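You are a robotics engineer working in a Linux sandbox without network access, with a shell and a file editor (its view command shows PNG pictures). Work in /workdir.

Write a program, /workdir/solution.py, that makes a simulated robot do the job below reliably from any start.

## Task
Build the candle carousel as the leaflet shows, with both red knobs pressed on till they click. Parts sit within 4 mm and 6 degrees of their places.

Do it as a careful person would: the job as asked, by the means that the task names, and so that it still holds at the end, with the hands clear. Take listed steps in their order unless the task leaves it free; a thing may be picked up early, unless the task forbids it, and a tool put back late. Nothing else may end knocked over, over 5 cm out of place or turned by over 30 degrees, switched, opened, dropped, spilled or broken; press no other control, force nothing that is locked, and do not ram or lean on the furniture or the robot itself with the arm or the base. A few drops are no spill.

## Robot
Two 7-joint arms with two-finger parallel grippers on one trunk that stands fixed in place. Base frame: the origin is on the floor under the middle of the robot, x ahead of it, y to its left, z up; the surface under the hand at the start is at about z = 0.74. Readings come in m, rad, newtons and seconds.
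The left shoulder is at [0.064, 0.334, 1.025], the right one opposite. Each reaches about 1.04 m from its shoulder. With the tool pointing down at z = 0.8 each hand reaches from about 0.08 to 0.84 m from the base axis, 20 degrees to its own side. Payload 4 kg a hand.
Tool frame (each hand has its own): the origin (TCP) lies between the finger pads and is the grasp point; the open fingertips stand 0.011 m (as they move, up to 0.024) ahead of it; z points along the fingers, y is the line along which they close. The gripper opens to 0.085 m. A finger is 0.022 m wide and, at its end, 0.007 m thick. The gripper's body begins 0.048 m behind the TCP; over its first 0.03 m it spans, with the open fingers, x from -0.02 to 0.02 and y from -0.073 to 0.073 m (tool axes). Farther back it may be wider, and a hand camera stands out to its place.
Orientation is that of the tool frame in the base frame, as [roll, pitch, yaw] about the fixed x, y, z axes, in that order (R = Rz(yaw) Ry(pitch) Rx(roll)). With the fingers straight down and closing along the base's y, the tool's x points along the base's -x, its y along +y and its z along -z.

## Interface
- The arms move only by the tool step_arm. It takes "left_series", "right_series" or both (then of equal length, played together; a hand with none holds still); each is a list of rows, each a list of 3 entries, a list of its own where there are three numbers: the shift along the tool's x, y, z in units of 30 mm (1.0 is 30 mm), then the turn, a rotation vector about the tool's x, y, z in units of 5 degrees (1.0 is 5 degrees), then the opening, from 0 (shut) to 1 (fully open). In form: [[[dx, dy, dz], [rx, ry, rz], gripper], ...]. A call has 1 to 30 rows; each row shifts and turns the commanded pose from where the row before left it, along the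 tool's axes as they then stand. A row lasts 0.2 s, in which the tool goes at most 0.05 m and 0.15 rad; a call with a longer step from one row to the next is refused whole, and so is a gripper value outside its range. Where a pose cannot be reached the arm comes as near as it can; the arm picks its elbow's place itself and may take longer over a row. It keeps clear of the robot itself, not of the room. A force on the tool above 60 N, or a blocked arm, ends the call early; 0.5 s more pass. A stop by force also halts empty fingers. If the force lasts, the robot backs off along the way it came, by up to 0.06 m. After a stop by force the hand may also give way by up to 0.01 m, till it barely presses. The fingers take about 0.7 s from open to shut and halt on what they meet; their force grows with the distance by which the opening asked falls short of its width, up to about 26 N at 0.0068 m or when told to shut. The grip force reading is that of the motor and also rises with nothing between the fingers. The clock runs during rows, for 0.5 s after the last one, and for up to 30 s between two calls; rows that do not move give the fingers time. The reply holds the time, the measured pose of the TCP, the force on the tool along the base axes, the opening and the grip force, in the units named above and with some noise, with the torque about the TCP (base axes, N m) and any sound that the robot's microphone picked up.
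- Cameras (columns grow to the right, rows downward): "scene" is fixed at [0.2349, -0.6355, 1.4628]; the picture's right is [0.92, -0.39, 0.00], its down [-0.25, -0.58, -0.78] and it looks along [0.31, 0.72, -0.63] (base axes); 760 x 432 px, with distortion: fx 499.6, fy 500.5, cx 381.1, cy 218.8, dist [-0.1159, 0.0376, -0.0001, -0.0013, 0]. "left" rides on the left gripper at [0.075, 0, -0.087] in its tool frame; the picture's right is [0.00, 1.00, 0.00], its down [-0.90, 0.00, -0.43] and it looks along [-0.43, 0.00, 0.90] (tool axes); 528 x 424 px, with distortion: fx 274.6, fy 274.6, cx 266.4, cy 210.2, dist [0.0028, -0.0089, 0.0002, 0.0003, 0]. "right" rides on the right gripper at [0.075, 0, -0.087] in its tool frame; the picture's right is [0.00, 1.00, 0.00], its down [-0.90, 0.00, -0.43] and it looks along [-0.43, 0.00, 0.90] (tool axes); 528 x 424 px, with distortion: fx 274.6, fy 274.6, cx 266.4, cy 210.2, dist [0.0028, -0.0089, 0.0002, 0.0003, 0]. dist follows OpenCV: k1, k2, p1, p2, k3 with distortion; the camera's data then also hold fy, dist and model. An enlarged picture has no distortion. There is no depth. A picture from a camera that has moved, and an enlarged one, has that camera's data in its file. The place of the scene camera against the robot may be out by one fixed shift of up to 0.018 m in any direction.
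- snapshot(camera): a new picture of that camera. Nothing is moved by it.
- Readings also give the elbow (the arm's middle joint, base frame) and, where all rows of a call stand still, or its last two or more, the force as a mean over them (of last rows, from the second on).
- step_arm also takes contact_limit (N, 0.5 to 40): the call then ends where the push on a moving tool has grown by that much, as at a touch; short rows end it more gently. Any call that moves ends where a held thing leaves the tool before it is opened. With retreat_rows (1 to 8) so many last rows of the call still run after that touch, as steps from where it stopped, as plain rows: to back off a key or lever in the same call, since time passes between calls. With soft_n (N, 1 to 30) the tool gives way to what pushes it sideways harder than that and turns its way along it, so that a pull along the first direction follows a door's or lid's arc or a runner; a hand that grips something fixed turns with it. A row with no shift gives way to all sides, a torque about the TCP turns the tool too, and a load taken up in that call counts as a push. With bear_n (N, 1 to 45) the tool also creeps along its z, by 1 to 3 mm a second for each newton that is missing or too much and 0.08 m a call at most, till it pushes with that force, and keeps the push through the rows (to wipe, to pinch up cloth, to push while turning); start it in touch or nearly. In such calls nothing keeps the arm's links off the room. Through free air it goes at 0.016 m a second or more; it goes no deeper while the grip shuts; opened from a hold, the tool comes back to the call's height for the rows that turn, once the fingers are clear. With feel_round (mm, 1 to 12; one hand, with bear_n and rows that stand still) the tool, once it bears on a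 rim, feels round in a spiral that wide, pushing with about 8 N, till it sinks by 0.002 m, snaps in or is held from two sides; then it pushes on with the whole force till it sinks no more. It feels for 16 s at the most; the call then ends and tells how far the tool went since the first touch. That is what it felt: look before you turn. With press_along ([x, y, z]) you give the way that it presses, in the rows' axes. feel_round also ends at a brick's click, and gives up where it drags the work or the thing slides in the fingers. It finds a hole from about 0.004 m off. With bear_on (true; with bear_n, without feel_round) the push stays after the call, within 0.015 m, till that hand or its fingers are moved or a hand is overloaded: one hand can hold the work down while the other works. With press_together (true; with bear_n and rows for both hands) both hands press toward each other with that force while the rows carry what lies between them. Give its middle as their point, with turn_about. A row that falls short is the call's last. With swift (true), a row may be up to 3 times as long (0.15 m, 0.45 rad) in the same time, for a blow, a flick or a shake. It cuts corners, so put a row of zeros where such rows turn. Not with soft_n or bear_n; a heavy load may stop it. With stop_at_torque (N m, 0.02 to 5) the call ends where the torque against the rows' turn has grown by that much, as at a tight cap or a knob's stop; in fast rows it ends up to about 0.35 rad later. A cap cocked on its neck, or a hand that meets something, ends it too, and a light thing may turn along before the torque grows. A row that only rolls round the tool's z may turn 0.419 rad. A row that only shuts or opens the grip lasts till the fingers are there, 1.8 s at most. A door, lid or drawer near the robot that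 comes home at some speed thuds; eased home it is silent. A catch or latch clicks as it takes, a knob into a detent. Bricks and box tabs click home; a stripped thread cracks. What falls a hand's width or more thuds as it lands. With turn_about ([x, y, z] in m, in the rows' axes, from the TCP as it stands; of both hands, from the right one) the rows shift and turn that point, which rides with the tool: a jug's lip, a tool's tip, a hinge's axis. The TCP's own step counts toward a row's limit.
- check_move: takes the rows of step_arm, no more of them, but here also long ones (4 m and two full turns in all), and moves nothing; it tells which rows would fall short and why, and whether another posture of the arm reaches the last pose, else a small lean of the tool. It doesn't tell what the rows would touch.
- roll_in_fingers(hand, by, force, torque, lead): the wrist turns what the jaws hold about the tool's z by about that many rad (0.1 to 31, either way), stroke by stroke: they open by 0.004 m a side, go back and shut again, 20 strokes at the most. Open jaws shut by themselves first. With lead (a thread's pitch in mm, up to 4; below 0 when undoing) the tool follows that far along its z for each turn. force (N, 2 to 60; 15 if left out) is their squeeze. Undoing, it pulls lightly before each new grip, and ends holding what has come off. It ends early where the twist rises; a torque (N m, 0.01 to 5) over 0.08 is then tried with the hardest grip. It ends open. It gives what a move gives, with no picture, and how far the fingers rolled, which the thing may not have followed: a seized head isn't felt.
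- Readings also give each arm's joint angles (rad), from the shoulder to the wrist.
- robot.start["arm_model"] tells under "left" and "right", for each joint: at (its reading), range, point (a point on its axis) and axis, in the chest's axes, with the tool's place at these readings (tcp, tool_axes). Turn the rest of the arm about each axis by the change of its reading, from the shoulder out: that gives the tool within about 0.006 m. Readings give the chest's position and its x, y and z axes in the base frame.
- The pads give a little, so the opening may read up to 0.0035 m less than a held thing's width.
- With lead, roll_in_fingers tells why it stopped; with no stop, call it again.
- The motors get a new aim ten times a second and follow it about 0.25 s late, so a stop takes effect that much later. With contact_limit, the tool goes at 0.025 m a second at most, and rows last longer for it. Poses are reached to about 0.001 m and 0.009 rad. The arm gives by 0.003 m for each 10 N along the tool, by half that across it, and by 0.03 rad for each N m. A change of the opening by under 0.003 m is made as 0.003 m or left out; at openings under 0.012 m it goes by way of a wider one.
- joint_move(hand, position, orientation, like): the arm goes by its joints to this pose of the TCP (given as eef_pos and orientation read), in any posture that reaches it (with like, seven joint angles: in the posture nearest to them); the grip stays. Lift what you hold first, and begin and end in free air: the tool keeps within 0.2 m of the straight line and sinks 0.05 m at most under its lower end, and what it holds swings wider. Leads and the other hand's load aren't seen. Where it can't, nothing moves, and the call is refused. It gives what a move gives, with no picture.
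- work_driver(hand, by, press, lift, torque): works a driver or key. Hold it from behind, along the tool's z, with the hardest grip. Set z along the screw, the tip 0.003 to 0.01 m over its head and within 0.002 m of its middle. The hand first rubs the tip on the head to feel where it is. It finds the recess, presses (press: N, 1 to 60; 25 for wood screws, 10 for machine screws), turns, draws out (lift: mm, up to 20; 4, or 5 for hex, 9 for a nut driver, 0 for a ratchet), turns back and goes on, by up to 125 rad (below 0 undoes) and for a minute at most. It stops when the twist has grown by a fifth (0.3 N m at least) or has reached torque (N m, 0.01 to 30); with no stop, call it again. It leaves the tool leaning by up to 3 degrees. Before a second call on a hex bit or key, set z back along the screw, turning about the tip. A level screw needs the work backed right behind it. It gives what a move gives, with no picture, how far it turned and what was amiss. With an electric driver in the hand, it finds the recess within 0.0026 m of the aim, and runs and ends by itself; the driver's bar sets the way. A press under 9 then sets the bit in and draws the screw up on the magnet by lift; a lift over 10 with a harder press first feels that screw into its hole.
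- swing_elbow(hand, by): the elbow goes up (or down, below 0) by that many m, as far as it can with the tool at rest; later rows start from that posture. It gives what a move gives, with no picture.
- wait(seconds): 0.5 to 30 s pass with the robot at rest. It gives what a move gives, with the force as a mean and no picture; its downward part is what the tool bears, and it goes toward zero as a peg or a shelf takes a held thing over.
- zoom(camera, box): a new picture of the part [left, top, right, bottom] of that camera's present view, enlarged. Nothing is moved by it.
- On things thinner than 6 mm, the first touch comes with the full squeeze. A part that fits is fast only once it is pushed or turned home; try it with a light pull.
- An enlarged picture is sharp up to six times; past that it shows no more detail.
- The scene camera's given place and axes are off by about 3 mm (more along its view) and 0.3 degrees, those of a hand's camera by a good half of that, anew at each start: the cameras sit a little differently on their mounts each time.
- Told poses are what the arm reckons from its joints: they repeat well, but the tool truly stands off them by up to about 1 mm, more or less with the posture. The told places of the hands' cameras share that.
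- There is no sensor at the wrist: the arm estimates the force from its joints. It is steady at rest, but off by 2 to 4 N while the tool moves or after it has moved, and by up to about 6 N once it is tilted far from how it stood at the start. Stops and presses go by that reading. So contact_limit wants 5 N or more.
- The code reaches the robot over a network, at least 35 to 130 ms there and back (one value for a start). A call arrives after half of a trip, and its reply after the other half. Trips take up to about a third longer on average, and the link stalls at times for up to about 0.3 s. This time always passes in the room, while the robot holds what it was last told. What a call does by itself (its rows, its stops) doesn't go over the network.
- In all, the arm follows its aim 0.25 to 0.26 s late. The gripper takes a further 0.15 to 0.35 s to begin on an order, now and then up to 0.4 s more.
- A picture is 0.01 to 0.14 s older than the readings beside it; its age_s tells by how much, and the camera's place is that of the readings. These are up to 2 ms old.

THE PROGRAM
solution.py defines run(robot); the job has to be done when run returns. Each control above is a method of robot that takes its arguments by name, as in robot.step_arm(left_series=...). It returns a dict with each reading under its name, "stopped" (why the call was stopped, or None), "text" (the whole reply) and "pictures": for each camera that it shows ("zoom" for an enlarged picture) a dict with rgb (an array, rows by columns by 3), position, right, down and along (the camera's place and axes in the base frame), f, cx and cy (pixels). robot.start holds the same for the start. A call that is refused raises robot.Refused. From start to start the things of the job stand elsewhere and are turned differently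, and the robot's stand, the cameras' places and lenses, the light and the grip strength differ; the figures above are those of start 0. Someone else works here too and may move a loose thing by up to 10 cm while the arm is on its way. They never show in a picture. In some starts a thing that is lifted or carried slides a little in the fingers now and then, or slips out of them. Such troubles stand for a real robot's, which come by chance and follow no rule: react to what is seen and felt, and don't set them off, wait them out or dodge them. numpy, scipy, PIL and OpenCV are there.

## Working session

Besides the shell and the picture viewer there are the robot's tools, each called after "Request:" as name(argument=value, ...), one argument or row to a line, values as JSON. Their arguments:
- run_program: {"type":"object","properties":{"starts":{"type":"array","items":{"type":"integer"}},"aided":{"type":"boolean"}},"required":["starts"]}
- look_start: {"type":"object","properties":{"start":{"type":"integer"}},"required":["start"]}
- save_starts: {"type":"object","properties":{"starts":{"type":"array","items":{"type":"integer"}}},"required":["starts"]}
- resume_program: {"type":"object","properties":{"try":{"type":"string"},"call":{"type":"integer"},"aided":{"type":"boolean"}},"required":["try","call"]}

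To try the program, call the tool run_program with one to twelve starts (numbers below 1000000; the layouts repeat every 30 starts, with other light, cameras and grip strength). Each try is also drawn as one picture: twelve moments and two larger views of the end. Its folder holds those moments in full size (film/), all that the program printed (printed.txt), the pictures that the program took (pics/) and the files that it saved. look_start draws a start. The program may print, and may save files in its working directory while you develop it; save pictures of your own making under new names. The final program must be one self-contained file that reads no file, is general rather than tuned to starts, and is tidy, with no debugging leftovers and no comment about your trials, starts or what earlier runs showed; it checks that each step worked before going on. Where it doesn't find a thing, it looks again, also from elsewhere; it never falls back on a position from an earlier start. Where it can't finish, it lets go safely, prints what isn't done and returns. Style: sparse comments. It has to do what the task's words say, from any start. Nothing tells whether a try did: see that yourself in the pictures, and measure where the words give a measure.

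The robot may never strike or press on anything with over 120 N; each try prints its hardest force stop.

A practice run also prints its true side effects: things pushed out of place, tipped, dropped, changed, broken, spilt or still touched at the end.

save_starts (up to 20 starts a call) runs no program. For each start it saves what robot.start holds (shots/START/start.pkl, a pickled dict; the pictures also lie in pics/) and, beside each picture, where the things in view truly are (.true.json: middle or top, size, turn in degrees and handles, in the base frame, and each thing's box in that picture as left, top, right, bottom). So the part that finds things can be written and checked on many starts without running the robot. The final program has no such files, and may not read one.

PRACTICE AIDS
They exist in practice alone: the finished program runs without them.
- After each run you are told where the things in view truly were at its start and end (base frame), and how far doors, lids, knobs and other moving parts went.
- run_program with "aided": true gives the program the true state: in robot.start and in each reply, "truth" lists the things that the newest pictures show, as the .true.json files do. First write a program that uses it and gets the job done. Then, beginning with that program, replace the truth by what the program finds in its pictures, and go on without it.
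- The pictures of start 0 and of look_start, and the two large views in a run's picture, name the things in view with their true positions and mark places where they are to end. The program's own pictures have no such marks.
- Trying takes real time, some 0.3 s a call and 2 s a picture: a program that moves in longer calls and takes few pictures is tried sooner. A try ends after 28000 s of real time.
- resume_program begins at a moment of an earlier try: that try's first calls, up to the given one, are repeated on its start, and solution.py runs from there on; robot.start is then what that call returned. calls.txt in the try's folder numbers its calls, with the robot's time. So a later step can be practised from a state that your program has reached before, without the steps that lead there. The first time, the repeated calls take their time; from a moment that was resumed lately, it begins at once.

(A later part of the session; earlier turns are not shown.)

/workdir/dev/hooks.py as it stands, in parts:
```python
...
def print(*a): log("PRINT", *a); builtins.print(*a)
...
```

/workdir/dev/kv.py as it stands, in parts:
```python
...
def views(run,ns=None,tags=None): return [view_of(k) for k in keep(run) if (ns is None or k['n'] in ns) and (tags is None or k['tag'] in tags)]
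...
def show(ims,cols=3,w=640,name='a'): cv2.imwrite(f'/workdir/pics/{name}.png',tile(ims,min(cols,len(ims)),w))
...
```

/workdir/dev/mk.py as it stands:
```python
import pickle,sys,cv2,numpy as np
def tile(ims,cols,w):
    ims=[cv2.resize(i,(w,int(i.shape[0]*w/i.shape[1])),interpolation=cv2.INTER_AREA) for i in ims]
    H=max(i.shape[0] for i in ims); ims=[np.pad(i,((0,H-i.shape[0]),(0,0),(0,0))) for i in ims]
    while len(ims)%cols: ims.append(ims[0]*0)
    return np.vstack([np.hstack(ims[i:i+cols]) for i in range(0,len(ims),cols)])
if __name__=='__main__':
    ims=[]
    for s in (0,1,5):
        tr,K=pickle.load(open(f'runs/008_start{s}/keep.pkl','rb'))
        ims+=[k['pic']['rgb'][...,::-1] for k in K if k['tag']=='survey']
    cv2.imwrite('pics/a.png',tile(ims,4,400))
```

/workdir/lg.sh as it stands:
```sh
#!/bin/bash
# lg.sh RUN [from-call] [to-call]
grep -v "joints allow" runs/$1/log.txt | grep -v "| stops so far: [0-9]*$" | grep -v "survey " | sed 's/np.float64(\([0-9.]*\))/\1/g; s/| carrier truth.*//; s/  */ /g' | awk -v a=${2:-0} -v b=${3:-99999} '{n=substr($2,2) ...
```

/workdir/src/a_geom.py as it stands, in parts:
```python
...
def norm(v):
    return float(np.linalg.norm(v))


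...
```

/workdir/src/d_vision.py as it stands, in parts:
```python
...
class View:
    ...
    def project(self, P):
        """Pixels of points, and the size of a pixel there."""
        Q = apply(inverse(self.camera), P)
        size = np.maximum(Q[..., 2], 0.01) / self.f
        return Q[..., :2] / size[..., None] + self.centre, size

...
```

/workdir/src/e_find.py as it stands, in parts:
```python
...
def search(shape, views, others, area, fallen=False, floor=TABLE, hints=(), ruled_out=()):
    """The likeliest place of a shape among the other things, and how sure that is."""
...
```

```bash
cd /workdir && ./lg.sh 017_start35 55 130 | head -40; echo; W=250 ./lg.sh 017_start37 170 999 | grep -v "creep False" | head -170
```

```text
 134.5 #56 creep False off [ 0.2 -0.6 -0.4] dF [-1.5 0.5 -1.1]
 135.9 #57 creep False off [ 0.2 0.1 -0.6] dF [-0.5 -0.6 0.2]
 137.2 #58 jaws 0.0 -> 6.0 grip 29.1 dF [-0.2 -0.4 0.2]
 142.7 #62 measure turntable [0.96, 0.96, 0.95] in hand [ 0.7 -0.7 0.3] [-0.3 -0.5 -0.2] carrier [-0.2 -0.5 0.7] 0.0 off seat [-0.4 1.1 34.4] truth d[ 1.8 4.6 -0.3] tilt 0.5/0 yaw -18/162 
 145.4 #63 reply step_arm fake drop | FAKE left the tool
 145.4 #63 ! lower the turntable has slipped out of the fingers 
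 145.4 #63 ! seat the turntable has slipped out of the fingers 
 145.4 #63 PRINT the turntable has slipped out of the fingers; going at it again
 241.5 #113 SURVEY changed: [('turntable', 'MISSING')] views 44
 241.5 #113 ! accept the turntable is not seen 
 241.5 #113 PRINT the turntable is not seen; going at it again

 310.1 #172 SPUN 0 truth d[ 2. -0.9 -0.9] tilt 0.0/0 yaw -3/-4
 310.1 #172 plan tealight left tilt -0 cost 0.00 goal 0 cpu 0.0
 310.1 #172 plan tealight right tilt 15 cost 0.08 goal 1 cpu 0.3
 321.6 #177 confirm tealight 0.9 moved [-0.6 -0.1 -0. ] 0.0 deg truth d[ 1.5 -0.3 -0. ] tilt 0.0/0 yaw -0/85
 326.7 #181 jaws 34.5 -> 37.4 grip 10.0 dF [0. 0. 0.1]
 333.4 #186 measure tealight [0.94, 0.94, 0.94] in hand [-1.4 -0.4 3.3] [-0. -1. 0.] carrier [-0.1 0.1 -0.3] 0.0 off seat [-0. 1.8 25.6] truth d[ 0.9 1.7 -2.6] tilt 1.3/0 yaw 11/97 
 334.9 #188 measure tealight [0.88, 0.89, 0.91] in hand [-0.2 0.3 -0.2] [ 0.2 -0. -0. ] carrier [-0.2 -0.2 0.2] 0.0 off seat [-0.2 -0.6 13.2] truth d[ 0.5 2.2 -2.8] tilt 0.3/1 yaw 11/96 
 338.7 #191 jaws 51.0 -> 50.8 grip 0.1 dF [ 0.6 0.3 -0.8]
 341.4 #194 confirm tealight 0.94 moved [ 0.1 -0. 2.9] 9.6 deg truth d[ 1.3 -1.4 -0. ] tilt 9.6/10 yaw 12/95
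 341.4 #194 ! seat the tealight does not sit right 
 341.4 #194 PRINT the tealight does not sit right; going at it again
 341.4 #194 plan tealight right tilt 15 cost 0.10 goal 0 cpu 0.3
 341.4 #194 plan tealight right tilt 35 cost 0.40 goal 1 cpu 0.5
 348.8 #198 confirm tealight 0.95 moved [0.2 0.3 0. ] 0.1 deg truth d[ 1.5 -1.1 0. ] tilt 9.6/10 yaw 12/95
 354.4 #202 jaws 34.5 -> 37.4 grip 8.3 dF [-0.5 -0.1 -0.1]
 359.8 #207 measure tealight [0.94, 0.94, 0.91] in hand [-1.9 -0.1 1.9] [ 0.4 -0.8 -0.3] carrier [-0.1 -0.5 0.6] 0.0 off seat [ 0.7 2.7 26.8] truth d[ 2.2 2. -0.6] tilt 0.9/0 yaw 12/96 
 361.3 #209 measure tealight [0.93, 0.94, 0.96] in hand [-0.2 0. 0.2] [ 0.1 -0.1 -0.1] carrier [ 0.2 0.3 -0. ] -0.0 off seat [ 0.3 -0.1 12.9] truth d[ 2. 1.4 -0.5] tilt 0.4/1 yaw 12/96 
 365.1 #212 jaws 51.0 -> 51.1 grip 0.0 dF [-0.7 -0.8 -1.7]
 367.8 #215 confirm tealight 0.96 moved [-0. 0.4 2.5] 9.6 deg truth d[ 1.1 -1.2 0.2] tilt 9.6/10 yaw 11/99
 367.8 #215 ! seat the tealight does not sit right 
 367.8 #215 PRINT the tealight does not sit right; going at it again
 367.8 #215 plan tealight right tilt 25 cost 0.20 goal 0 cpu 0.2
 367.8 #215 plan tealight right tilt -25 cost 0.48 goal 1 cpu 0.5
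 379.5 #219 confirm tealight 0.96 moved [ 0.5 -0.3 0.2] 1.1 deg truth d[ 1.7 -1.6 0.3] tilt 9.7/10 yaw 11/99
 385.3 #223 jaws 34.5 -> 37.4 grip 10.2 dF [0.2 0. 0.2]
 390.8 #228 measure tealight [0.96, 0.96, 0.75] in hand [-2.2 0.6 6. ] [-0.4 -1.4 -0.2] carrier [ 0.2 0.1 -1.1] -0.6 off seat [ 1.1 0.6 22.9] truth d[ 1.4 -1. -5.6] tilt 1.4/0 yaw 11/101 
 392.3 #230 measure tealight [0.96, 0.96, 0.83] in hand [-0.1 0.4 0. ] [-0.2 -0.1 -0.1] carrier [ 0.1 -0.1 0.7] 0.9 off seat [-1. -1. 11.9] truth d[ 1.4 -1.1 -5.9] tilt 0.2/1 yaw 11/100 
 396.1 #233 jaws 51.0 -> 50.8 grip 0.0 dF [-0.4 0.6 -0.7]
 398.4 #236 confirm tealight 0.96 moved [-0.5 0.6 -0.6] 0.0 deg truth d[ 1. -1.5 -0.4] tilt 0.0/0 yaw 12/101
 398.4 #236 SEATED tealight
 398.4 #236 plan tealight left tilt -0 cost 0.00 goal 0 cpu 0.0
 398.4 #236 plan tealight left tilt 15 cost 0.06 goal 1 cpu 0.5
 412.7 #242 confirm tealight 0.93 moved [ 0.1 -1.3 0. ] 0.0 deg truth d[ 2.5 -0.7 0. ] tilt 0.0/0 yaw 0/-162
 418.3 #246 jaws 34.5 -> 37.4 grip 8.8 dF [ 0. -0.1 0. ]
 423.4 #250 measure tealight [0.94, 0.92, 0.91] in hand [-1.9 -0.9 2.6] [-0.2 -1. 0.1] carrier [0.4 0.2 0.4] -0.2 off seat [ 1.5 2. 25.2] truth d[ 3.2 2. -2.1] tilt 1.1/0 yaw 12/-151 
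 424.9 #252 measure tealight [0.89, 0.89, 0.83] in hand [-0. 0.2 -0.2] [-0.7 -0.7 0.2] carrier [-0. -0.1 -0.1] 0.1 off seat [-0.3 -0.2 13.3] truth d[ 2.5 1.7 -2.2] tilt 0.7/1 yaw 11/-151 
 428.5 #255 jaws 51.0 -> 51.1 grip 0.1 dF [ 0.3 -1.3 -1.6]
 431.2 #258 confirm tealight 0.92 moved [-0.2 -1.2 3.1] 11.8 deg truth d[ 1.5 -1.7 0.9] tilt 11.8/12 yaw 11/-151
 431.2 #258 ! seat the tealight does not sit right 
 431.2 #258 PRINT the tealight does not sit right; going at it again
 431.2 #258 plan tealight left tilt 15 cost 0.06 goal 0 cpu 0.3
 431.2 #258 plan tealight left tilt 15 cost 0.06 goal 1 cpu 0.3
 438.4 #262 confirm tealight 0.95 moved [ 0. 0.1 -0. ] 0.2 deg truth d[ 1.6 -1.6 0.8] tilt 11.5/12 yaw 11/-151
 444.2 #266 jaws 34.5 -> 37.1 grip 8.0 dF [ 0. -0.3 0. ]
 449.6 #271 measure tealight [0.95, 0.95, 0.93] in hand [-1.6 -0.4 2.2] [ 0.2 -1.3 -0.1] carrier [-0. -0. -0.1] -0.1 off seat [ 2. 1.4 26.2] truth d[ 3.5 0.4 -1.3] tilt 1.3/0 yaw 12/-150 
 451.1 #273 measure tealight [0.95, 0.95, 0.87] in hand [ 0.1 -0.3 -0.5] [-0.1 0.1 0. ] carrier [ 0.2 -0.1 0.1] 0.0 off seat [-0.3 0. 12.9] truth d[ 3.5 0. -0.5] tilt 0.2/1 yaw 11/-150 
 455.1 #276 jaws 51.0 -> 51.5 grip 0.1 dF [-0.7 -1.2 -1.6]
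 457.8 #279 confirm tealight 0.95 moved [-0.4 0.1 -0. ] 0.0 deg truth d[ 1.4 -1.9 0.5] tilt 0.0/0 yaw 11/-149
 457.8 #279 SEATED tealight
 457.8 #279 plan pillar right tilt -0 cost 0.00 goal 0 cpu 0.0
 457.8 #279 plan pillar right tilt 15 cost 0.06 goal 2 cpu 0.0
 471.3 #284 confirm pillar 0.86 moved [-0.3 -0.3 0. ] 0.0 deg truth d[ 1.6 -1.4 0.5] tilt 0.0/0 yaw -0/-90
 477.7 #288 jaws 0.0 -> 18.7 grip 22.1 dF [0. 0.1 0.3]
 487.9 #294 measure pillar [0.93, 0.93, 0.89] in hand [-0.9 0.3 0.9] [ 0.3 0.3 -0.1] carrier [-0.6 0.5 -0.2] 0.2 off seat [ 2.3 -1.6 33.3] truth d[ 2.5 -1.5 -0.9] tilt 0.3/0 yaw 27/-63 
 489.5 #296 measure pillar [0.9, 0.9, 0.88] in hand [0.4 0. 0.2] [-0. -0.1 0. ] carrier [-0.2 0.2 -0.1] 0.0 off seat [-0.5 -0.7 19.9] truth d[ 2.4 -1.4 -0.4] tilt 0.2/0 yaw 27/-63 
 494.5 #299 jaws 32.0 -> 32.4 grip 0.0 dF [-0.1 0. 0.2]
 497.6 #302 confirm pillar 0.93 moved [ 0.4 -0.7 -0.6] 0.0 deg truth d[ 2. -1.5 0.1] tilt 0.0/0 yaw 27/-64
 497.6 #302 SEATED pillar
 497.6 #302 plan pillar right tilt -0 cost 0.00 goal 0 cpu 0.0
 497.6 #302 plan pillar right tilt -0 cost 0.01 goal 3 cpu 0.1
 508.7 #307 confirm pillar 0.89 moved [-0.6 -0.4 -0. ] 0.0 deg truth d[ 1.2 -1.4 0.5] tilt 0.0/0 yaw 0/-90
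 515.2 #311 jaws 0.0 -> 18.0 grip 22.7 dF [ 0. -0.2 0.3]
 523.0 #316 measure pillar [0.91, 0.91, 0.87] in hand [0. 0.1 1.1] [ 0. 0.1 -0. ] carrier [ 0.2 0.2 -1.1] 0.0 off seat [-0.4 0.1 35.7] truth d[ 1.5 -1.4 -0.7] tilt 0.3/0 yaw 42/-48 
 524.5 #318 measure pillar [0.91, 0.91, 0.86] in hand [-0.2 -0. -0.2] [ 0. -0. 0.] carrier [-0.1 0.1 -0. ] 0.1 off seat [-0.5 -0.1 20.4] truth d[ 1.5 -1.2 0. ] tilt 0.1/0 yaw 42/-48 
 529.6 #321 jaws 32.0 -> 32.0 grip 0.1 dF [ 0. -0.2 -0.5]
 532.7 #324 confirm pillar 0.89 moved [ 0.1 -0.5 0.1] 0.3 deg truth d[ 1. -1.5 -0.2] tilt 0.3/0 yaw 42/-48
 532.7 #324 SEATED pillar
 532.7 #324 plan bridge left tilt -0 cost 0.00 goal 0 cpu 0.0
 532.7 #324 plan bridge right tilt -0 cost 0.07 goal 0 cpu 0.0
 541.0 #328 confirm bridge 0.97 moved [-0.1 -0.8 0. ] 0.1 deg truth d[ 2. -1. 0.] tilt 0.0/0 yaw 68/-112
 546.1 #332 jaws 0.0 -> 22.0 grip 22.4 dF [0.1 0. 0.1]
 552.2 #336 measure bridge [0.93, 0.93, 0.68] in hand [ 0.7 0.1 -0.2] [ 0.2 0.1 -0.4] carrier [ 0.7 -0.2 0.4] -0.5 off seat [-0.6 -0. 73.8] truth d[ 1.8 -1.4 0.3] tilt 0.4/0 yaw -3/177 
 553.8 #338 measure bridge [0.95, 0.95, 0.71] in hand [ 0. -0.1 0.1] [0.1 0. 0. ] carrier [-0.2 0. 0.1] 0.3 off seat [-0.7 0. 58.5] truth d[ 1.6 -1.4 0.1] tilt 0.4/0 yaw -4/176 
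 564.6 #342 jaws 35.0 -> 35.3 grip 0.0 dF [-0.5 0.8 0. ]
 567.3 #345 confirm bridge 0.86 moved [ 0.1 -0.4 0.5] 0.3 deg truth d[ 2.4 -1.8 0.1] tilt 0.2/0 yaw -4/176
 567.3 #345 SEATED bridge
 567.3 #345 plan knob right tilt -0 cost 0.00 goal 0 cpu 0.0
 567.3 #345 plan knob right tilt 15 cost 0.13 goal 4 cpu 0.1
 575.6 #349 confirm knob 0.96 moved [-0.2 -0.6 -0. ] 0.0 deg truth d[ 1.8 -0.6 -0.4] tilt 0.0/0 yaw -0/96
 581.0 #353 jaws 0.0 -> 22.0 grip 22.6 dF [-0.2 0.5 0.6]
 585.9 #356 reply step_arm fake drop | FAKE left the tool
 585.9 #356 ! drive the knob has slipped out of the fingers 
 585.9 #356 ! lower the knob has slipped out of the fingers 
 585.9 #356 ! seat the knob has slipped out of the fingers 
 585.9 #356 PRINT the knob has slipped out of the fingers; going at it again
 604.9 #372 SURVEY changed: [('knob', '[ 507.9 -437.6 740. ] 0')] views 85
 604.9 #372 plan knob right tilt -0 cost 0.00 goal 0 cpu 0.0
 604.9 #372 plan knob right tilt 15 cost 0.15 goal 6 cpu 0.1
 621.5 #380 look_round True knob [ 507.4 -438.5 740. ] truth d[ 0.4 -1.5 -0.3] tilt 0.0/79 yaw -0/123
 621.5 #380 ! confirm the knob is not where it was expected [0.37, 0.54, 0.74, 0.74]
 621.5 #380 ! grasp the knob is not where it was expected 
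 621.5 #380 ! seat the knob is not where it was expected 
 621.5 #380 PRINT the knob is not where it was expected; going at it again
 621.5 #380 plan knob right tilt -0 cost 0.00 goal 0 cpu 0.0
 621.5 #380 plan knob right tilt 15 cost 0.18 goal 8 cpu 0.2
 626.4 #383 confirm knob 0.86 moved [-1. -1.1 0. ] 0.0 deg truth d[-0.6 -2.6 -0.3] tilt 0.0/79 yaw -0/123
 631.8 #387 jaws 0.0 -> 22.3 grip 22.4 dF [-0.7 0.2 0. ]
 639.1 #391 measure knob [0.87, 0.87, 0.8] in hand [-2.6 0. 2.2] [-0.7 1.3 0.2] carrier [-0.6 -0.6 -0. ] -0.1 off seat [ 2.1 0.1 29.6] truth d[ 6.2 -3.4 -1.9] tilt 1.5/79 yaw 117/-120 
 640.7 #393 measure knob [0.91, 0.91, 0.83] in hand [-0.7 -0.2 1. ] [-1.4 -1. 0.4] carrier [ 0.4 0. -0.2] 0.1 off seat [-0.1 0.5 15.9] truth d[ 6.9 -2.9 -2.9] tilt 1.6/80 yaw 117/-120 
 644.0 #395 reply step_arm stopped in row 8 (right hand): the force on the tool changed by as much as | 
 644.0 #395 creep True off [-0.3 0.8 5.6] dF [0.9 1.1 2.7]
 646.3 #398 measure knob [0.93, 0.93, 0.84] in hand [ 0.2 -0.1 -0.3] [-1.3 -1.7 0.4] carrier [-0.3 -0.1 0.1] -0.0 off seat [-0.2 -0.1 17.3] truth d[ 6.3 -3.7 -2.4] tilt 2.4/80 yaw 116/-121 
 649.8 #400 reply step_arm stopped in row 8 (right hand): the force on the tool changed by as much as | 
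 649.8 #400 creep True off [-0.1 0.4 6. ] dF [-0.7 1.1 0.6]
 652.1 #403 measure knob [0.93, 0.94, 0.87] in hand [ 0.3 -0. -0.2] [-1.2 -2.3 0.4] carrier [ 0.1 -0.1 -0.1] 0.0 off seat [-0.1 0.1 16.4] truth d[ 6.6 -3.4 -2.4] tilt 2.2/78 yaw 117/-120 
 655.6 #405 reply step_arm stopped in row 8 (right hand): the force on the tool changed by as much as | 
 655.6 #405 creep True off [ 0.4 -0.4 6.2] dF [ 0.3 -1.9 0.9]
 657.9 #408 measure knob [0.94, 0.94, 0.85] in hand [ 0.4 -0.1 -0.2] [-0.8 -1.2 0.3] carrier [ 0. -0. -0.3] -0.0 off seat [-0.4 0.2 16.7] truth d[ 5.4 -3.4 -2.3] tilt 1.5/76 yaw 116/-120 
 661.4 #410 reply step_arm stopped in row 8 (right hand): the force on the tool changed by as much as | 
 661.4 #410 creep True off [0.5 0.2 6.5] dF [-1.5 1. 1.1]
 663.7 #413 measure knob [0.94, 0.94, 0.9] in hand [ 0.1 -0.1 0.1] [-0.5 -0.4 0.1] carrier [-0.1 0. 0.1] 0.0 off seat [-0.4 -0.3 16.9] truth d[ 5.4 -3.8 -3. ] tilt 0.7/75 yaw 117/-120 
 667.2 #415 reply step_arm stopped in row 8 (right hand): the force on the tool changed by as much as | 
 667.2 #415 creep True off [-0.1 0.2 6.5] dF [ 0.3 -1.5 1. ]
 669.5 #418 measure knob [0.93, 0.93, 0.92] in hand [-0.1 -0.2 -0.5] [-0.6 0. 0.1] carrier [-0. -0. 0.1] 0.0 off seat [-0.3 -0.1 16.5] truth d[ 5.6 -3.7 -2.3] tilt 0.7/75 yaw 117/-120 
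 672.9 #420 reply step_arm stopped in row 8 (right hand): the force on the tool changed by as much as | 
 672.9 #420 creep True off [0.1 0.1 6.5] dF [-0.2 1.5 1.3]
 674.2 #421 ! lower the knob does not go into its place 
 685.8 #425 jaws 35.0 -> 35.3 grip 0.1 dF [-0.8 0.3 -0.1]
 688.7 #427 ! seat the knob does not go into its place 
 688.7 #427 PRINT the knob does not go into its place; going at it again
 688.7 #427 plan knob right tilt -0 cost 0.00 goal 0 cpu 0.0
 688.7 #427 plan knob right tilt 15 cost 0.21 goal 10 cpu 0.3
 695.4 #431 confirm knob 0.61 moved [4.3 7.5 0. ] 0.0 deg truth d[ 0.3 -3.1 -0.2] tilt 0.1/102 yaw 0/131
 701.2 #435 jaws 0.0 -> 23.0 grip 22.1 dF [0.1 0.1 0. ]
 710.3 #440 measure knob [0.77, 0.81, 0.83] in hand [-1.9 0.1 -0.2] [ 1.1 -1.8 -0.3] carrier [ 0.1 0.3 -0.1] -0.0 off seat [ 3. -1.7 31.8] truth d[ 3.8 -1.5 -0.1] tilt 2.2/99 yaw 147/-85 
 711.8 #442 measure knob [0.81, 0.8, 0.82] in hand [-1.3 0. 1.5] [ 1.4 -1.3 -0.4] carrier [-0.1 -0.4 0.1] 0.1 off seat [ 1.8 0.1 15.1] truth d[ 5.7 -1.1 -0.7] tilt 2.0/98 yaw 146/-85 
 715.2 #444 reply step_arm stopped in row 8 (right hand): the force on the tool changed by as much as | 
 715.2 #444 creep True off [0.4 0.6 7.3] dF [-1.2 -1. -0.1]
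 717.5 #447 measure knob [0.88, 0.88, 0.83] in hand [ 0.4 0.3 -1. ] [ 1.2 -1.4 -0.3] carrier [0.1 0.3 0.1] -0.0 off seat [-0.1 -0.9 17.9] truth d[ 4.7 -0.8 0.2] tilt 2.1/97 yaw 146/-85 
 720.7 #449 reply step_arm stopped in row 7 (right hand): the force on the tool changed by as much as | 
 720.7 #449 creep True off [-0. -0.6 8.1] dF [-1.8 1.6 0.9]
 722.9 #452 measure knob [0.9, 0.9, 0.85] in hand [ 0.5 -0.2 -0.3] [ 1.2 -1.5 -0.3] carrier [ 0.3 -0.2 -0.3] -0.2 off seat [-0.3 -0.1 16.9] truth d[ 4.9 -1.5 -0. ] tilt 2.2/96 yaw 146/-86 
 726.2 #454 reply step_arm stopped in row 8 (right hand): the force on the tool changed by as much as | 
 726.2 #454 creep True off [0.6 0.1 8.4] dF [0.3 0.6 0.1]
 728.5 #457 measure knob [0.92, 0.92, 0.88] in hand [-0.1 -0.3 -0.3] [ 1. -1.5 -0.3] carrier [-0. -0.1 -0.1] 0.1 off seat [-0.3 -0.1 17.1] truth d[ 4.7 -1.4 0. ] tilt 1.9/95 yaw 146/-86 
 731.6 #459 reply step_arm stopped in row 7 (right hand): the force on the tool changed by as much as | 
 731.6 #459 creep True off [0.2 0.6 9. ] dF [0.6 0.1 0.7]
 733.5 #462 measure knob [0.92, 0.92, 0.87] in hand [ 0.5 0.2 -0.3] [ 0.6 -0.3 -0.1] carrier [-0.1 0.1 0. ] -0.0 off seat [-0.3 0. 17.2] truth d[ 3.8 -0.4 0.2] tilt 0.7/94 yaw 146/-87 
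 736.7 #464 reply step_arm stopped in row 7 (right hand): the force on the tool changed by as much as | 
 736.7 #464 creep True off [ 0.6 -0. 9.1] dF [-0.5 -0.4 0.2]
 738.6 #467 measure knob [0.92, 0.91, 0.87] in hand [-0.2 -0. 0.1] [ 0.6 -2. -0.3] carrier [ 0.2 -0.3 0. ] -0.0 off seat [-0.4 -0.4 16.9] truth d[ 3.8 -1. 0.9] tilt 2.1/93 yaw 146/-87 
 741.8 #469 reply step_arm stopped in row 7 (right hand): the force on the tool changed by as much as | 
 741.8 #469 creep True off [-0. 0.1 8.7] dF [-0.1 0.4 1.2]
 743.1 #470 ! lower the knob does not go into its place 
 755.4 #474 jaws 35.0 -> 35.3 grip 0.1 dF [0. 0. 0.1]
 758.2 #476 ! seat the knob does not go into its place 
 758.2 #476 PRINT the knob does not go into its place; going at it again
 758.2 #476 plan knob right tilt -0 cost 0.00 goal 0 cpu 0.0
 758.2 #476 plan knob right tilt 15 cost 0.22 goal 1 cpu 0.3
 768.2 #480 confirm knob 0.69 moved [1.2 3.8 0. ] 0.0 deg truth d[ 0.1 -2.6 1.2] tilt 0.0/100 yaw 0/130
 773.4 #484 jaws 0.0 -> 22.7 grip 22.9 dF [ 0.1 -0.2 0. ]
 781.6 #489 measure knob [0.94, 0.9, 0.91] in hand [-2.2 0. 3.2] [-1.3 -3.3 0.3] carrier [-0.9 0.1 0.7] 0.1 off seat [ 2.9 2.5 28.5] truth d[ 1.3 0.2 -0.8] tilt 3.8/100 yaw 11/143 
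 783.1 #491 measure knob [0.92, 0.94, 0.91] in hand [-0. -0.2 -0.3] [-1.3 -1.7 0.3] carrier [ 0.2 -0.1 0.3] 0.1 off seat [-0.3 -0. 17.1] truth d[ 1.5 -0. -0.9] tilt 2.1/103 yaw 11/146 
 786.9 #493 reply step_arm stopped in row 8 (right hand): the force on the tool changed by as much as | 
 786.9 #493 creep True off [0.7 0. 6.4] dF [-0.4 1.3 0.7]
 789.2 #496 measure knob [0.94, 0.94, 0.88] in hand [-0.1 -0.1 -0.3] [-1. -0.7 0.2] carrier [0.1 0. 0.2] 0.0 off seat [-0.6 0.1 16.7] truth d[ 1.4 -0.6 -1.1] tilt 1.3/105 yaw 12/148 
 794.8 #501 measure knob [0.94, 0.92, 0.88] in hand [0.3 0.2 0.1] [-1.1 -0.5 0.2] carrier [-0.1 -0. -0.1] -0.0 off seat [ 0. 0.1 16.8] truth d[ 0.9 -0.6 -1.1] tilt 1.0/105 yaw 11/148 
 798.4 #503 reply step_arm stopped in row 8 (right hand): the force on the tool changed by as much as | 
 798.4 #503 creep True off [0.2 0.6 6.7] dF [-0.7 -0.2 0.5]
 800.7 #506 measure knob [0.94, 0.94, 0.88] in hand [ 0.3 -0.1 0.1] [-1. 0.4 0.1] carrier [-0.2 -0. -0.4] 0.0 off seat [-0.3 -0.4 17. ] truth d[ 1.5 -0. -1.3] tilt 1.1/105 yaw 12/149 
 804.2 #508 reply step_arm stopped in row 8 (right hand): the force on the tool changed by as much as | 
 804.2 #508 creep True off [ 0.2 -0. 6.9] dF [0.5 0.9 1.3]
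 806.5 #511 measure knob [0.9, 0.9, 0.88] in hand [-0.1 -0.2 -0.1] [-0.7 0. 0.1] carrier [ 0.3 -0.1 0.2] -0.0 off seat [-0.1 0.1 16.4] truth d[ 1.9 -0.7 -0.7] tilt 0.8/104 yaw 11/148 
 810.1 #513 reply step_arm stopped in row 8 (right hand): the force on the tool changed by as much as | 
 810.1 #513 creep True off [0.5 0.2 6.8] dF [-1. 2.4 -0.1]
 812.5 #516 measure knob [0.94, 0.94, 0.89] in hand [-0.1 0.2 -0.3] [-0.6 0.2 0.1] carrier [-0.2 0.2 0.2] 0.0 off seat [-0.9 -0.6 17. ] truth d[ 0.9 -0.2 -0.9] tilt 0.8/104 yaw 12/148 
 815.7 #518 reply step_arm stopped in row 8 (right hand): the force on the tool changed by as much as | 
 815.7 #518 creep True off [-0.2 -0.2 6.7] dF [0.2 1.9 2.4]
 817.0 #519 ! lower the knob does not go into its place 
 828.2 #523 jaws 35.0 -> 35.3 grip 0.0 dF [0. 0.6 0.1]
```

```bash
cd /workdir/dev; python3 kv.py 017_start37:186,228,383,391
```

```text
(no output)
```

View /workdir/pics/a.png

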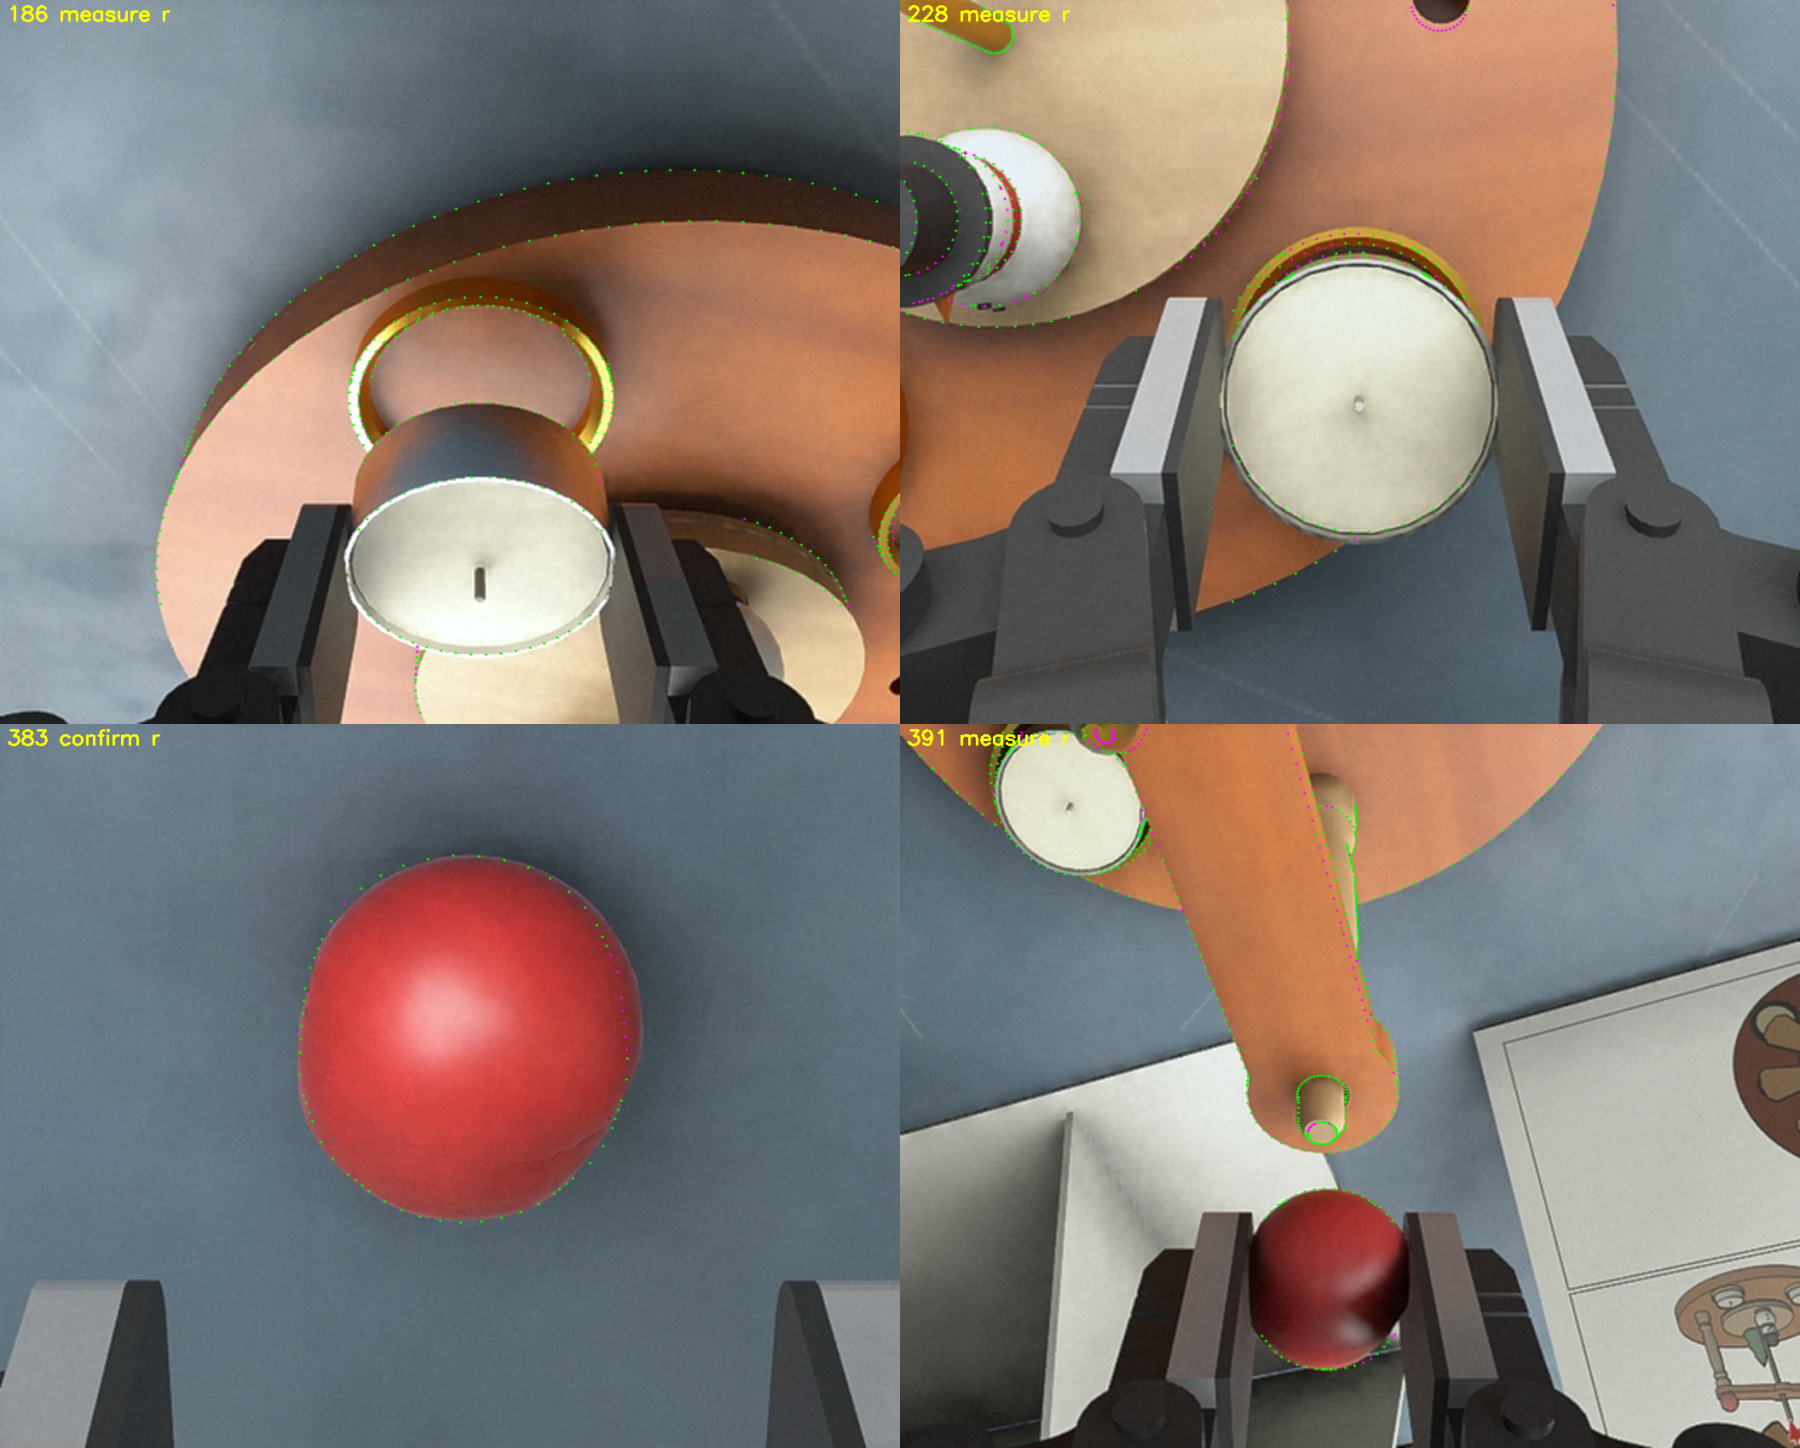

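```bash
cd /workdir/dev; cat > s2.py <<'E'
import re,glob,numpy as np,collections
np.set_printoptions(precision=2,suppress=True,linewidth=200)
R=collections.defaultdict(list)
v=lambda s:np.array(s.split(),float)
for f in sorted(glob.glob('/workdir/runs/01[3-7]_*/log.txt')):
    first=True
    for l in open(f):
        if 'jaws' in l: first=True
        m=re.search(r'measure (\w+) .*in hand \[(.*?)\] \[(.*?)\].* truth d\[(.*?)\] tilt ([\d.]+)/(\d+).*carrier truth d\[(.*?)\]',l)
        if m and int(m[6])<20:
            if first: R[m[1]].append((f.split('/')[3],v(m[2]),v(m[4])-v(m[7])*[1,1,0]))
            first=False
for k,r in R.items():
    H=np.array([x[1] for x in r]); E=np.array([x[2] for x in r])
    ray=H@[-0.6,0,0.8]; perp=H@[0.8,0,0.6]
    print(k,len(r),'ray mean %.2f sd %.2f'%(ray.mean(),ray.std()),'perp %.2f %.2f'%(perp.mean(),perp.std()),'lat rms %.2f max %.2f'%(np.sqrt((E[:,:2]**2).sum(1).mean()),np.linalg.norm(E[:,:2],axis=1).max()),'z %.2f %.2f'%(E[:,2].mean(),E[:,2].std()), 'corr ray/z %.2f'%np.corrcoef(ray,E[:,2])[0,1])
for k in ('tealight','knob'):
  for x in R[k]: print(k,x[0],x[1],x[2])
E
python3 s2.py
```

```text
turntable 25 ray mean 0.28 sd 1.33 perp 0.67 1.18 lat rms 0.76 max 1.14 z -0.78 0.34 corr ray/z 0.21
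snowman 23 ray mean -0.31 sd 0.54 perp -0.33 0.29 lat rms 0.61 max 1.27 z 0.27 0.39 corr ray/z -0.07
tree 22 ray mean -0.40 sd 0.92 perp -0.12 0.32 lat rms 0.66 max 1.26 z 0.23 0.34 corr ray/z -0.04
tealight 54 ray mean 2.69 sd 1.45 perp -0.02 0.56 lat rms 2.39 max 5.36 z -1.82 1.29 corr ray/z -0.73
pillar 36 ray mean 1.03 sd 1.02 perp 0.06 0.60 lat rms 1.13 max 2.11 z -0.34 0.58 corr ray/z -0.43
bridge 18 ray mean -0.08 sd 0.90 perp 0.21 0.61 lat rms 0.75 max 1.12 z 0.36 0.32 corr ray/z -0.12
knob 46 ray mean 1.02 sd 0.82 perp 0.08 0.35 lat rms 1.33 max 3.94 z -0.78 0.85 corr ray/z 0.22
fan 14 ray mean 0.20 sd 1.35 perp 0.04 1.05 lat rms 0.82 max 1.58 z 0.10 0.34 corr ray/z -0.09
tealight 013_start0 [-0.9  0.5  3.2] [-0.1 -1.  -1. ]
tealight 013_start0 [-2.2 -0.2  2.2] [ 0.7  3.1 -1.2]
tealight 013_start1 [-1.7 -0.4  2.4] [ 2.4  1.4 -1.5]
tealight 013_start1 [-1.9  0.   1.7] [ 0.8  2.4 -1.7]
tealight 013_start1 [-2.4 -0.4  2.7] [ 1.8 -1.5 -2.2]
tealight 013_start10 [-1.1  0.5  1.6] [ 0.7  1.7 -1.3]
tealight 013_start10 [-1.4 -0.4  0.9] [ 0.8 -1.2 -1.3]
tealight 013_start13 [-3.7  0.1  5.3] [ 5.2 -1.3 -4.7]
tealight 013_start2 [-1.3  0.1  2. ] [ 1.  -1.7 -2.3]
tealight 013_start2 [-2.   0.6  2.5] [ 1.1  2.8 -1.5]
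tealight 013_start2 [-1.3  0.5  2.5] [ 2.2  0.7 -1.7]
tealight 013_start3 [-1.1  0.7  1.5] [-0.5  1.2 -1.2]
tealight 013_start3 [-1.3 -0.4  0.9] [-0.5 -0.6 -1.2]
tealight 013_start5 [-1.3  0.8  1.7] [-0.3  1.5 -1.2]
tealight 013_start5 [-2.9  0.   3.9] [ 0.3  0.4 -2.8]
tealight 013_start5 [-0.6 -0.1 -2.4] [-0.2 -1.   1.2]
tealight 013_start5 [-1.2  0.   1.8] [-1.2 -3.1 -2.7]
tealight 013_start6 [-2.1 -0.2  3.2] [ 0.2 -2.  -3.1]
tealight 013_start6 [-2.7  0.8  4. ] [ 0.3  3.5 -3.2]
tealight 013_start7 [-2.4 -0.6  3.5] [ 0.4  2.8 -3.1]
tealight 013_start7 [-1.4  0.2  2.3] [ 0.5 -0.5 -2.6]
tealight 013_start7 [-2.5 -0.1  3.7] [ 1.   3.3 -2.4]
tealight 013_start7 [-2.1 -0.   2.3] [ 1.8  2.  -1.8]
tealight 013_start7 [-1.9 -0.6  2.3] [ 1.8  2.  -1.2]
tealight 013_start8 [-0.8 -0.6  2.4] [ 0.6  1.7 -2.1]
tealight 013_start8 [-1.7  0.3  1.6] [-0.7 -2.7 -1. ]
tealight 013_start9 [-3.4 -0.2  2.8] [ 0.6  1.6 -2.5]
tealight 013_start9 [-1.3  0.2  2.8] [ 1.1  1.5 -1.1]
tealight 013_start9 [-0.9 -0.1  1.1] [ 0.3 -1.9 -1.2]
tealight 015_start30 [-1.5 -0.6  0.9] [ 0.1 -1.1 -1. ]
tealight 015_start30 [-1.5  0.4  1.6] [ 0.4  2.1 -1.5]
tealight 015_start31 [-0.8  0.5  0.9] [ 0.2  1.5 -1.3]
tealight 015_start31 [-1.5  0.8  2.1] [ 2.1 -1.6 -2. ]
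tealight 015_start32 [-1.3 -0.7  0.6] [-0.4 -1.5 -0.8]
tealight 015_start32 [-1.8  0.1  2. ] [ 1.2  1.6 -1.1]
tealight 015_start33 [-1.2 -0.   1.8] [ 1.4  1.3 -1.1]
tealight 015_start33 [-1.  -0.9  1.3] [-0.4 -2.3 -0.6]
tealight 015_start36 [-1.6 -0.2  1.2] [-0.1 -2.2 -0.7]
tealight 015_start36 [-2.   1.   1.1] [ 0.1  3.6 -6.5]
tealight 015_start38 [-0.3 -0.4  0.4] [-0.3  1.1 -0.8]
tealight 015_start38 [-1.7  0.6  1.3] [ 0.2 -2.1 -0.5]
tealight 015_start43 [-3.9 -0.9  6.4] [ 4.5 -1.  -4.9]
tealight 015_start43 [-1.1 -0.5  1.8] [-0.3  1.7 -1.3]
tealight 015_start44 [-1.3 -0.4  2.1] [ 2.4  0.7 -1.7]
tealight 015_start44 [-1.1  0.6  1.7] [-0.1 -1.3 -1.7]
tealight 017_start34 [-1.5 -0.1  2.2] [-0.2 -2.3 -2. ]
tealight 017_start34 [-1.1  0.3  1.3] [ 0.9  0.4 -1.1]
tealight 017_start37 [-1.4 -0.4  3.3] [ 0.1  2.6 -2.6]
tealight 017_start37 [-1.9 -0.1  1.9] [ 1.7  3.5 -0.6]
tealight 017_start37 [-2.2  0.6  6. ] [ 0.5  0.2 -5.6]
tealight 017_start37 [-1.9 -0.9  2.6] [ 1.8  3.1 -2.1]
tealight 017_start37 [-1.6 -0.4  2.2] [ 2.1  1.6 -1.3]
tealight 017_start40 [-0.4  0.1  0.9] [ 0.7  1.  -0.6]
tealight 017_start40 [-0.9 -0.1  1.3] [ 0.1 -0.8 -1.3]
knob 013_start0 [-0.4 -0.1  0.6] [-0.3  0.3 -0.6]
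knob 013_start0 [-1.1 -0.1  2.1] [ 0.1  0.2 -0.6]
knob 013_start0 [-0.8  0.6  1. ] [ 0.2  0.4 -0.7]
knob 013_start0 [-0.7  0.4  1.6] [1.4 0.8 0.8]
knob 013_start0 [-1.1 -0.2  1.8] [ 1.   0.8 -0.7]
knob 013_start0 [-0.7  0.5  1.4] [ 0.9 -0.2 -0.9]
knob 013_start0 [-0.9  0.3  0.7] [-0.7 -2.8 -1.1]
knob 013_start10 [-0.5 -0.8  0.5] [ 0.8 -0.9 -0.9]
knob 013_start10 [-0.5 -0.5  0.9] [ 0.6 -0.7 -1.3]
knob 013_start3 [ 0.2 -0.4  0. ] [ 0.1 -0.7 -1.2]
knob 013_start3 [-0.8  0.5  2. ] [-0.9  0.2 -1.1]
knob 013_start3 [-1.1  0.2  2.1] [0.5 0.  0. ]
knob 013_start3 [-1.5 -0.5  1.6] [ 0.  -0.4 -0.2]
knob 013_start3 [-0.5  0.1  1.3] [-0.1  0.1 -0.6]
knob 013_start3 [ 0.4 -0.2  0. ] [-0.6 -0.2  0. ]
knob 013_start6 [-0.1 -0.1  0.7] [ 0.4 -0.9 -0.9]
knob 013_start6 [-0.3 -0.   0.4] [-0.1 -0.4 -0.7]
knob 013_start7 [-0.7 -0.1  1. ] [ 1.  -0.9 -1.4]
knob 013_start7 [-0.1  0.3  0.3] [-0.1 -0.2 -0.2]
knob 013_start8 [-1.3  0.4  0.3] [-0.7 -0.1 -1.2]
knob 013_start8 [-0.5  0.1  0.9] [ 0.3  1.1 -1.1]
knob 013_start9 [ 0.1 -0.1  0.4] [ 1.2  0.3 -1.2]
knob 013_start9 [-0.2  0.3  0.3] [ 0.8 -0.3 -0.1]
knob 013_start9 [-0.6  0.5  2.4] [0.7 0.  0. ]
knob 013_start9 [-0.6 -0.3  1. ] [1.6 0.2 2.2]
knob 015_start30 [-0.4  0.5  0.6] [-0.5  1.1 -1.4]
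knob 015_start30 [ 0.  -0.3  0.3] [-0.7  0.  -1. ]
knob 015_start31 [-0.9  0.1 -0.4] [ 1.8  3.5 -2.5]
knob 015_start31 [-0.  -0.1 -0. ] [ 1.2  0.  -0.4]
knob 015_start32 [-0.8 -0.3  1.5] [ 1.1  0.7 -1.7]
knob 015_start32 [-0.5 -0.8  0.6] [-0.3 -1.2 -0.7]
knob 015_start33 [-0.3 -0.3  0.4] [-0.3 -1.  -0.1]
knob 015_start33 [-0.3  0.   0.1] [-0.5 -0.6 -0.8]
knob 015_start36 [ 0.1  0.8 -1.1] [ 1.5  3.3 -3.3]
knob 015_start36 [-2.   0.8  1.5] [ 0.7 -1.9  1. ]
knob 015_start36 [-0.3 -0.2  0.3] [-0.8 -0.4 -0.5]
knob 015_start38 [ 0.1 -0.3  0.4] [ 0.2  1.1 -0.8]
knob 015_start38 [-0.2  0.2  0.1] [-0.7  0.  -0.7]
knob 015_start43 [-0.9 -0.6  1.4] [ 0.   0.2 -1.3]
knob 015_start43 [-0.5 -0.7  0.8] [-0.2 -0.6 -0.7]
knob 015_start44 [-0.9  0.3  1.5] [ 0.5 -0.6 -1.1]
knob 015_start44 [ 0.3 -0.5  0.5] [ 0.1 -0.4 -0.4]
knob 017_start34 [-0.6 -0.1  1.6] [ 0.8 -1.2 -1.6]
knob 017_start34 [-1.3  0.   2.5] [-0.7 -2.1 -1.9]
knob 017_start40 [-0.8  0.1  1.1] [ 0.2 -0.7 -1. ]
knob 017_start40 [-0.7  0.1  0.8] [ 0.8  0.6 -1.2]
```

```bash
cd /workdir/dev; cat > s3.py <<'E'
from kv import *
ims=[]
for run in ('017_start37','015_start43','017_start40','015_start36'):
    vs=[v for v in views(run,tags={'measure'}) if v.held and v.held.shape is TEALIGHT]
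    for v in ([vs[0],vs[4]] if len(vs)>4 else [vs[0]]):
        uv,s=v.project(v.held.middle); r=int(0.028/s); u,w=uv.astype(int)
        ims.append(cv2.resize(v.rgb[max(0,w-r):w+r,max(0,u-r):u+r,::-1],(640,640),interpolation=cv2.INTER_CUBIC))
show(ims[:6])
E
python3 s3.py
```

```text
(no output)
```

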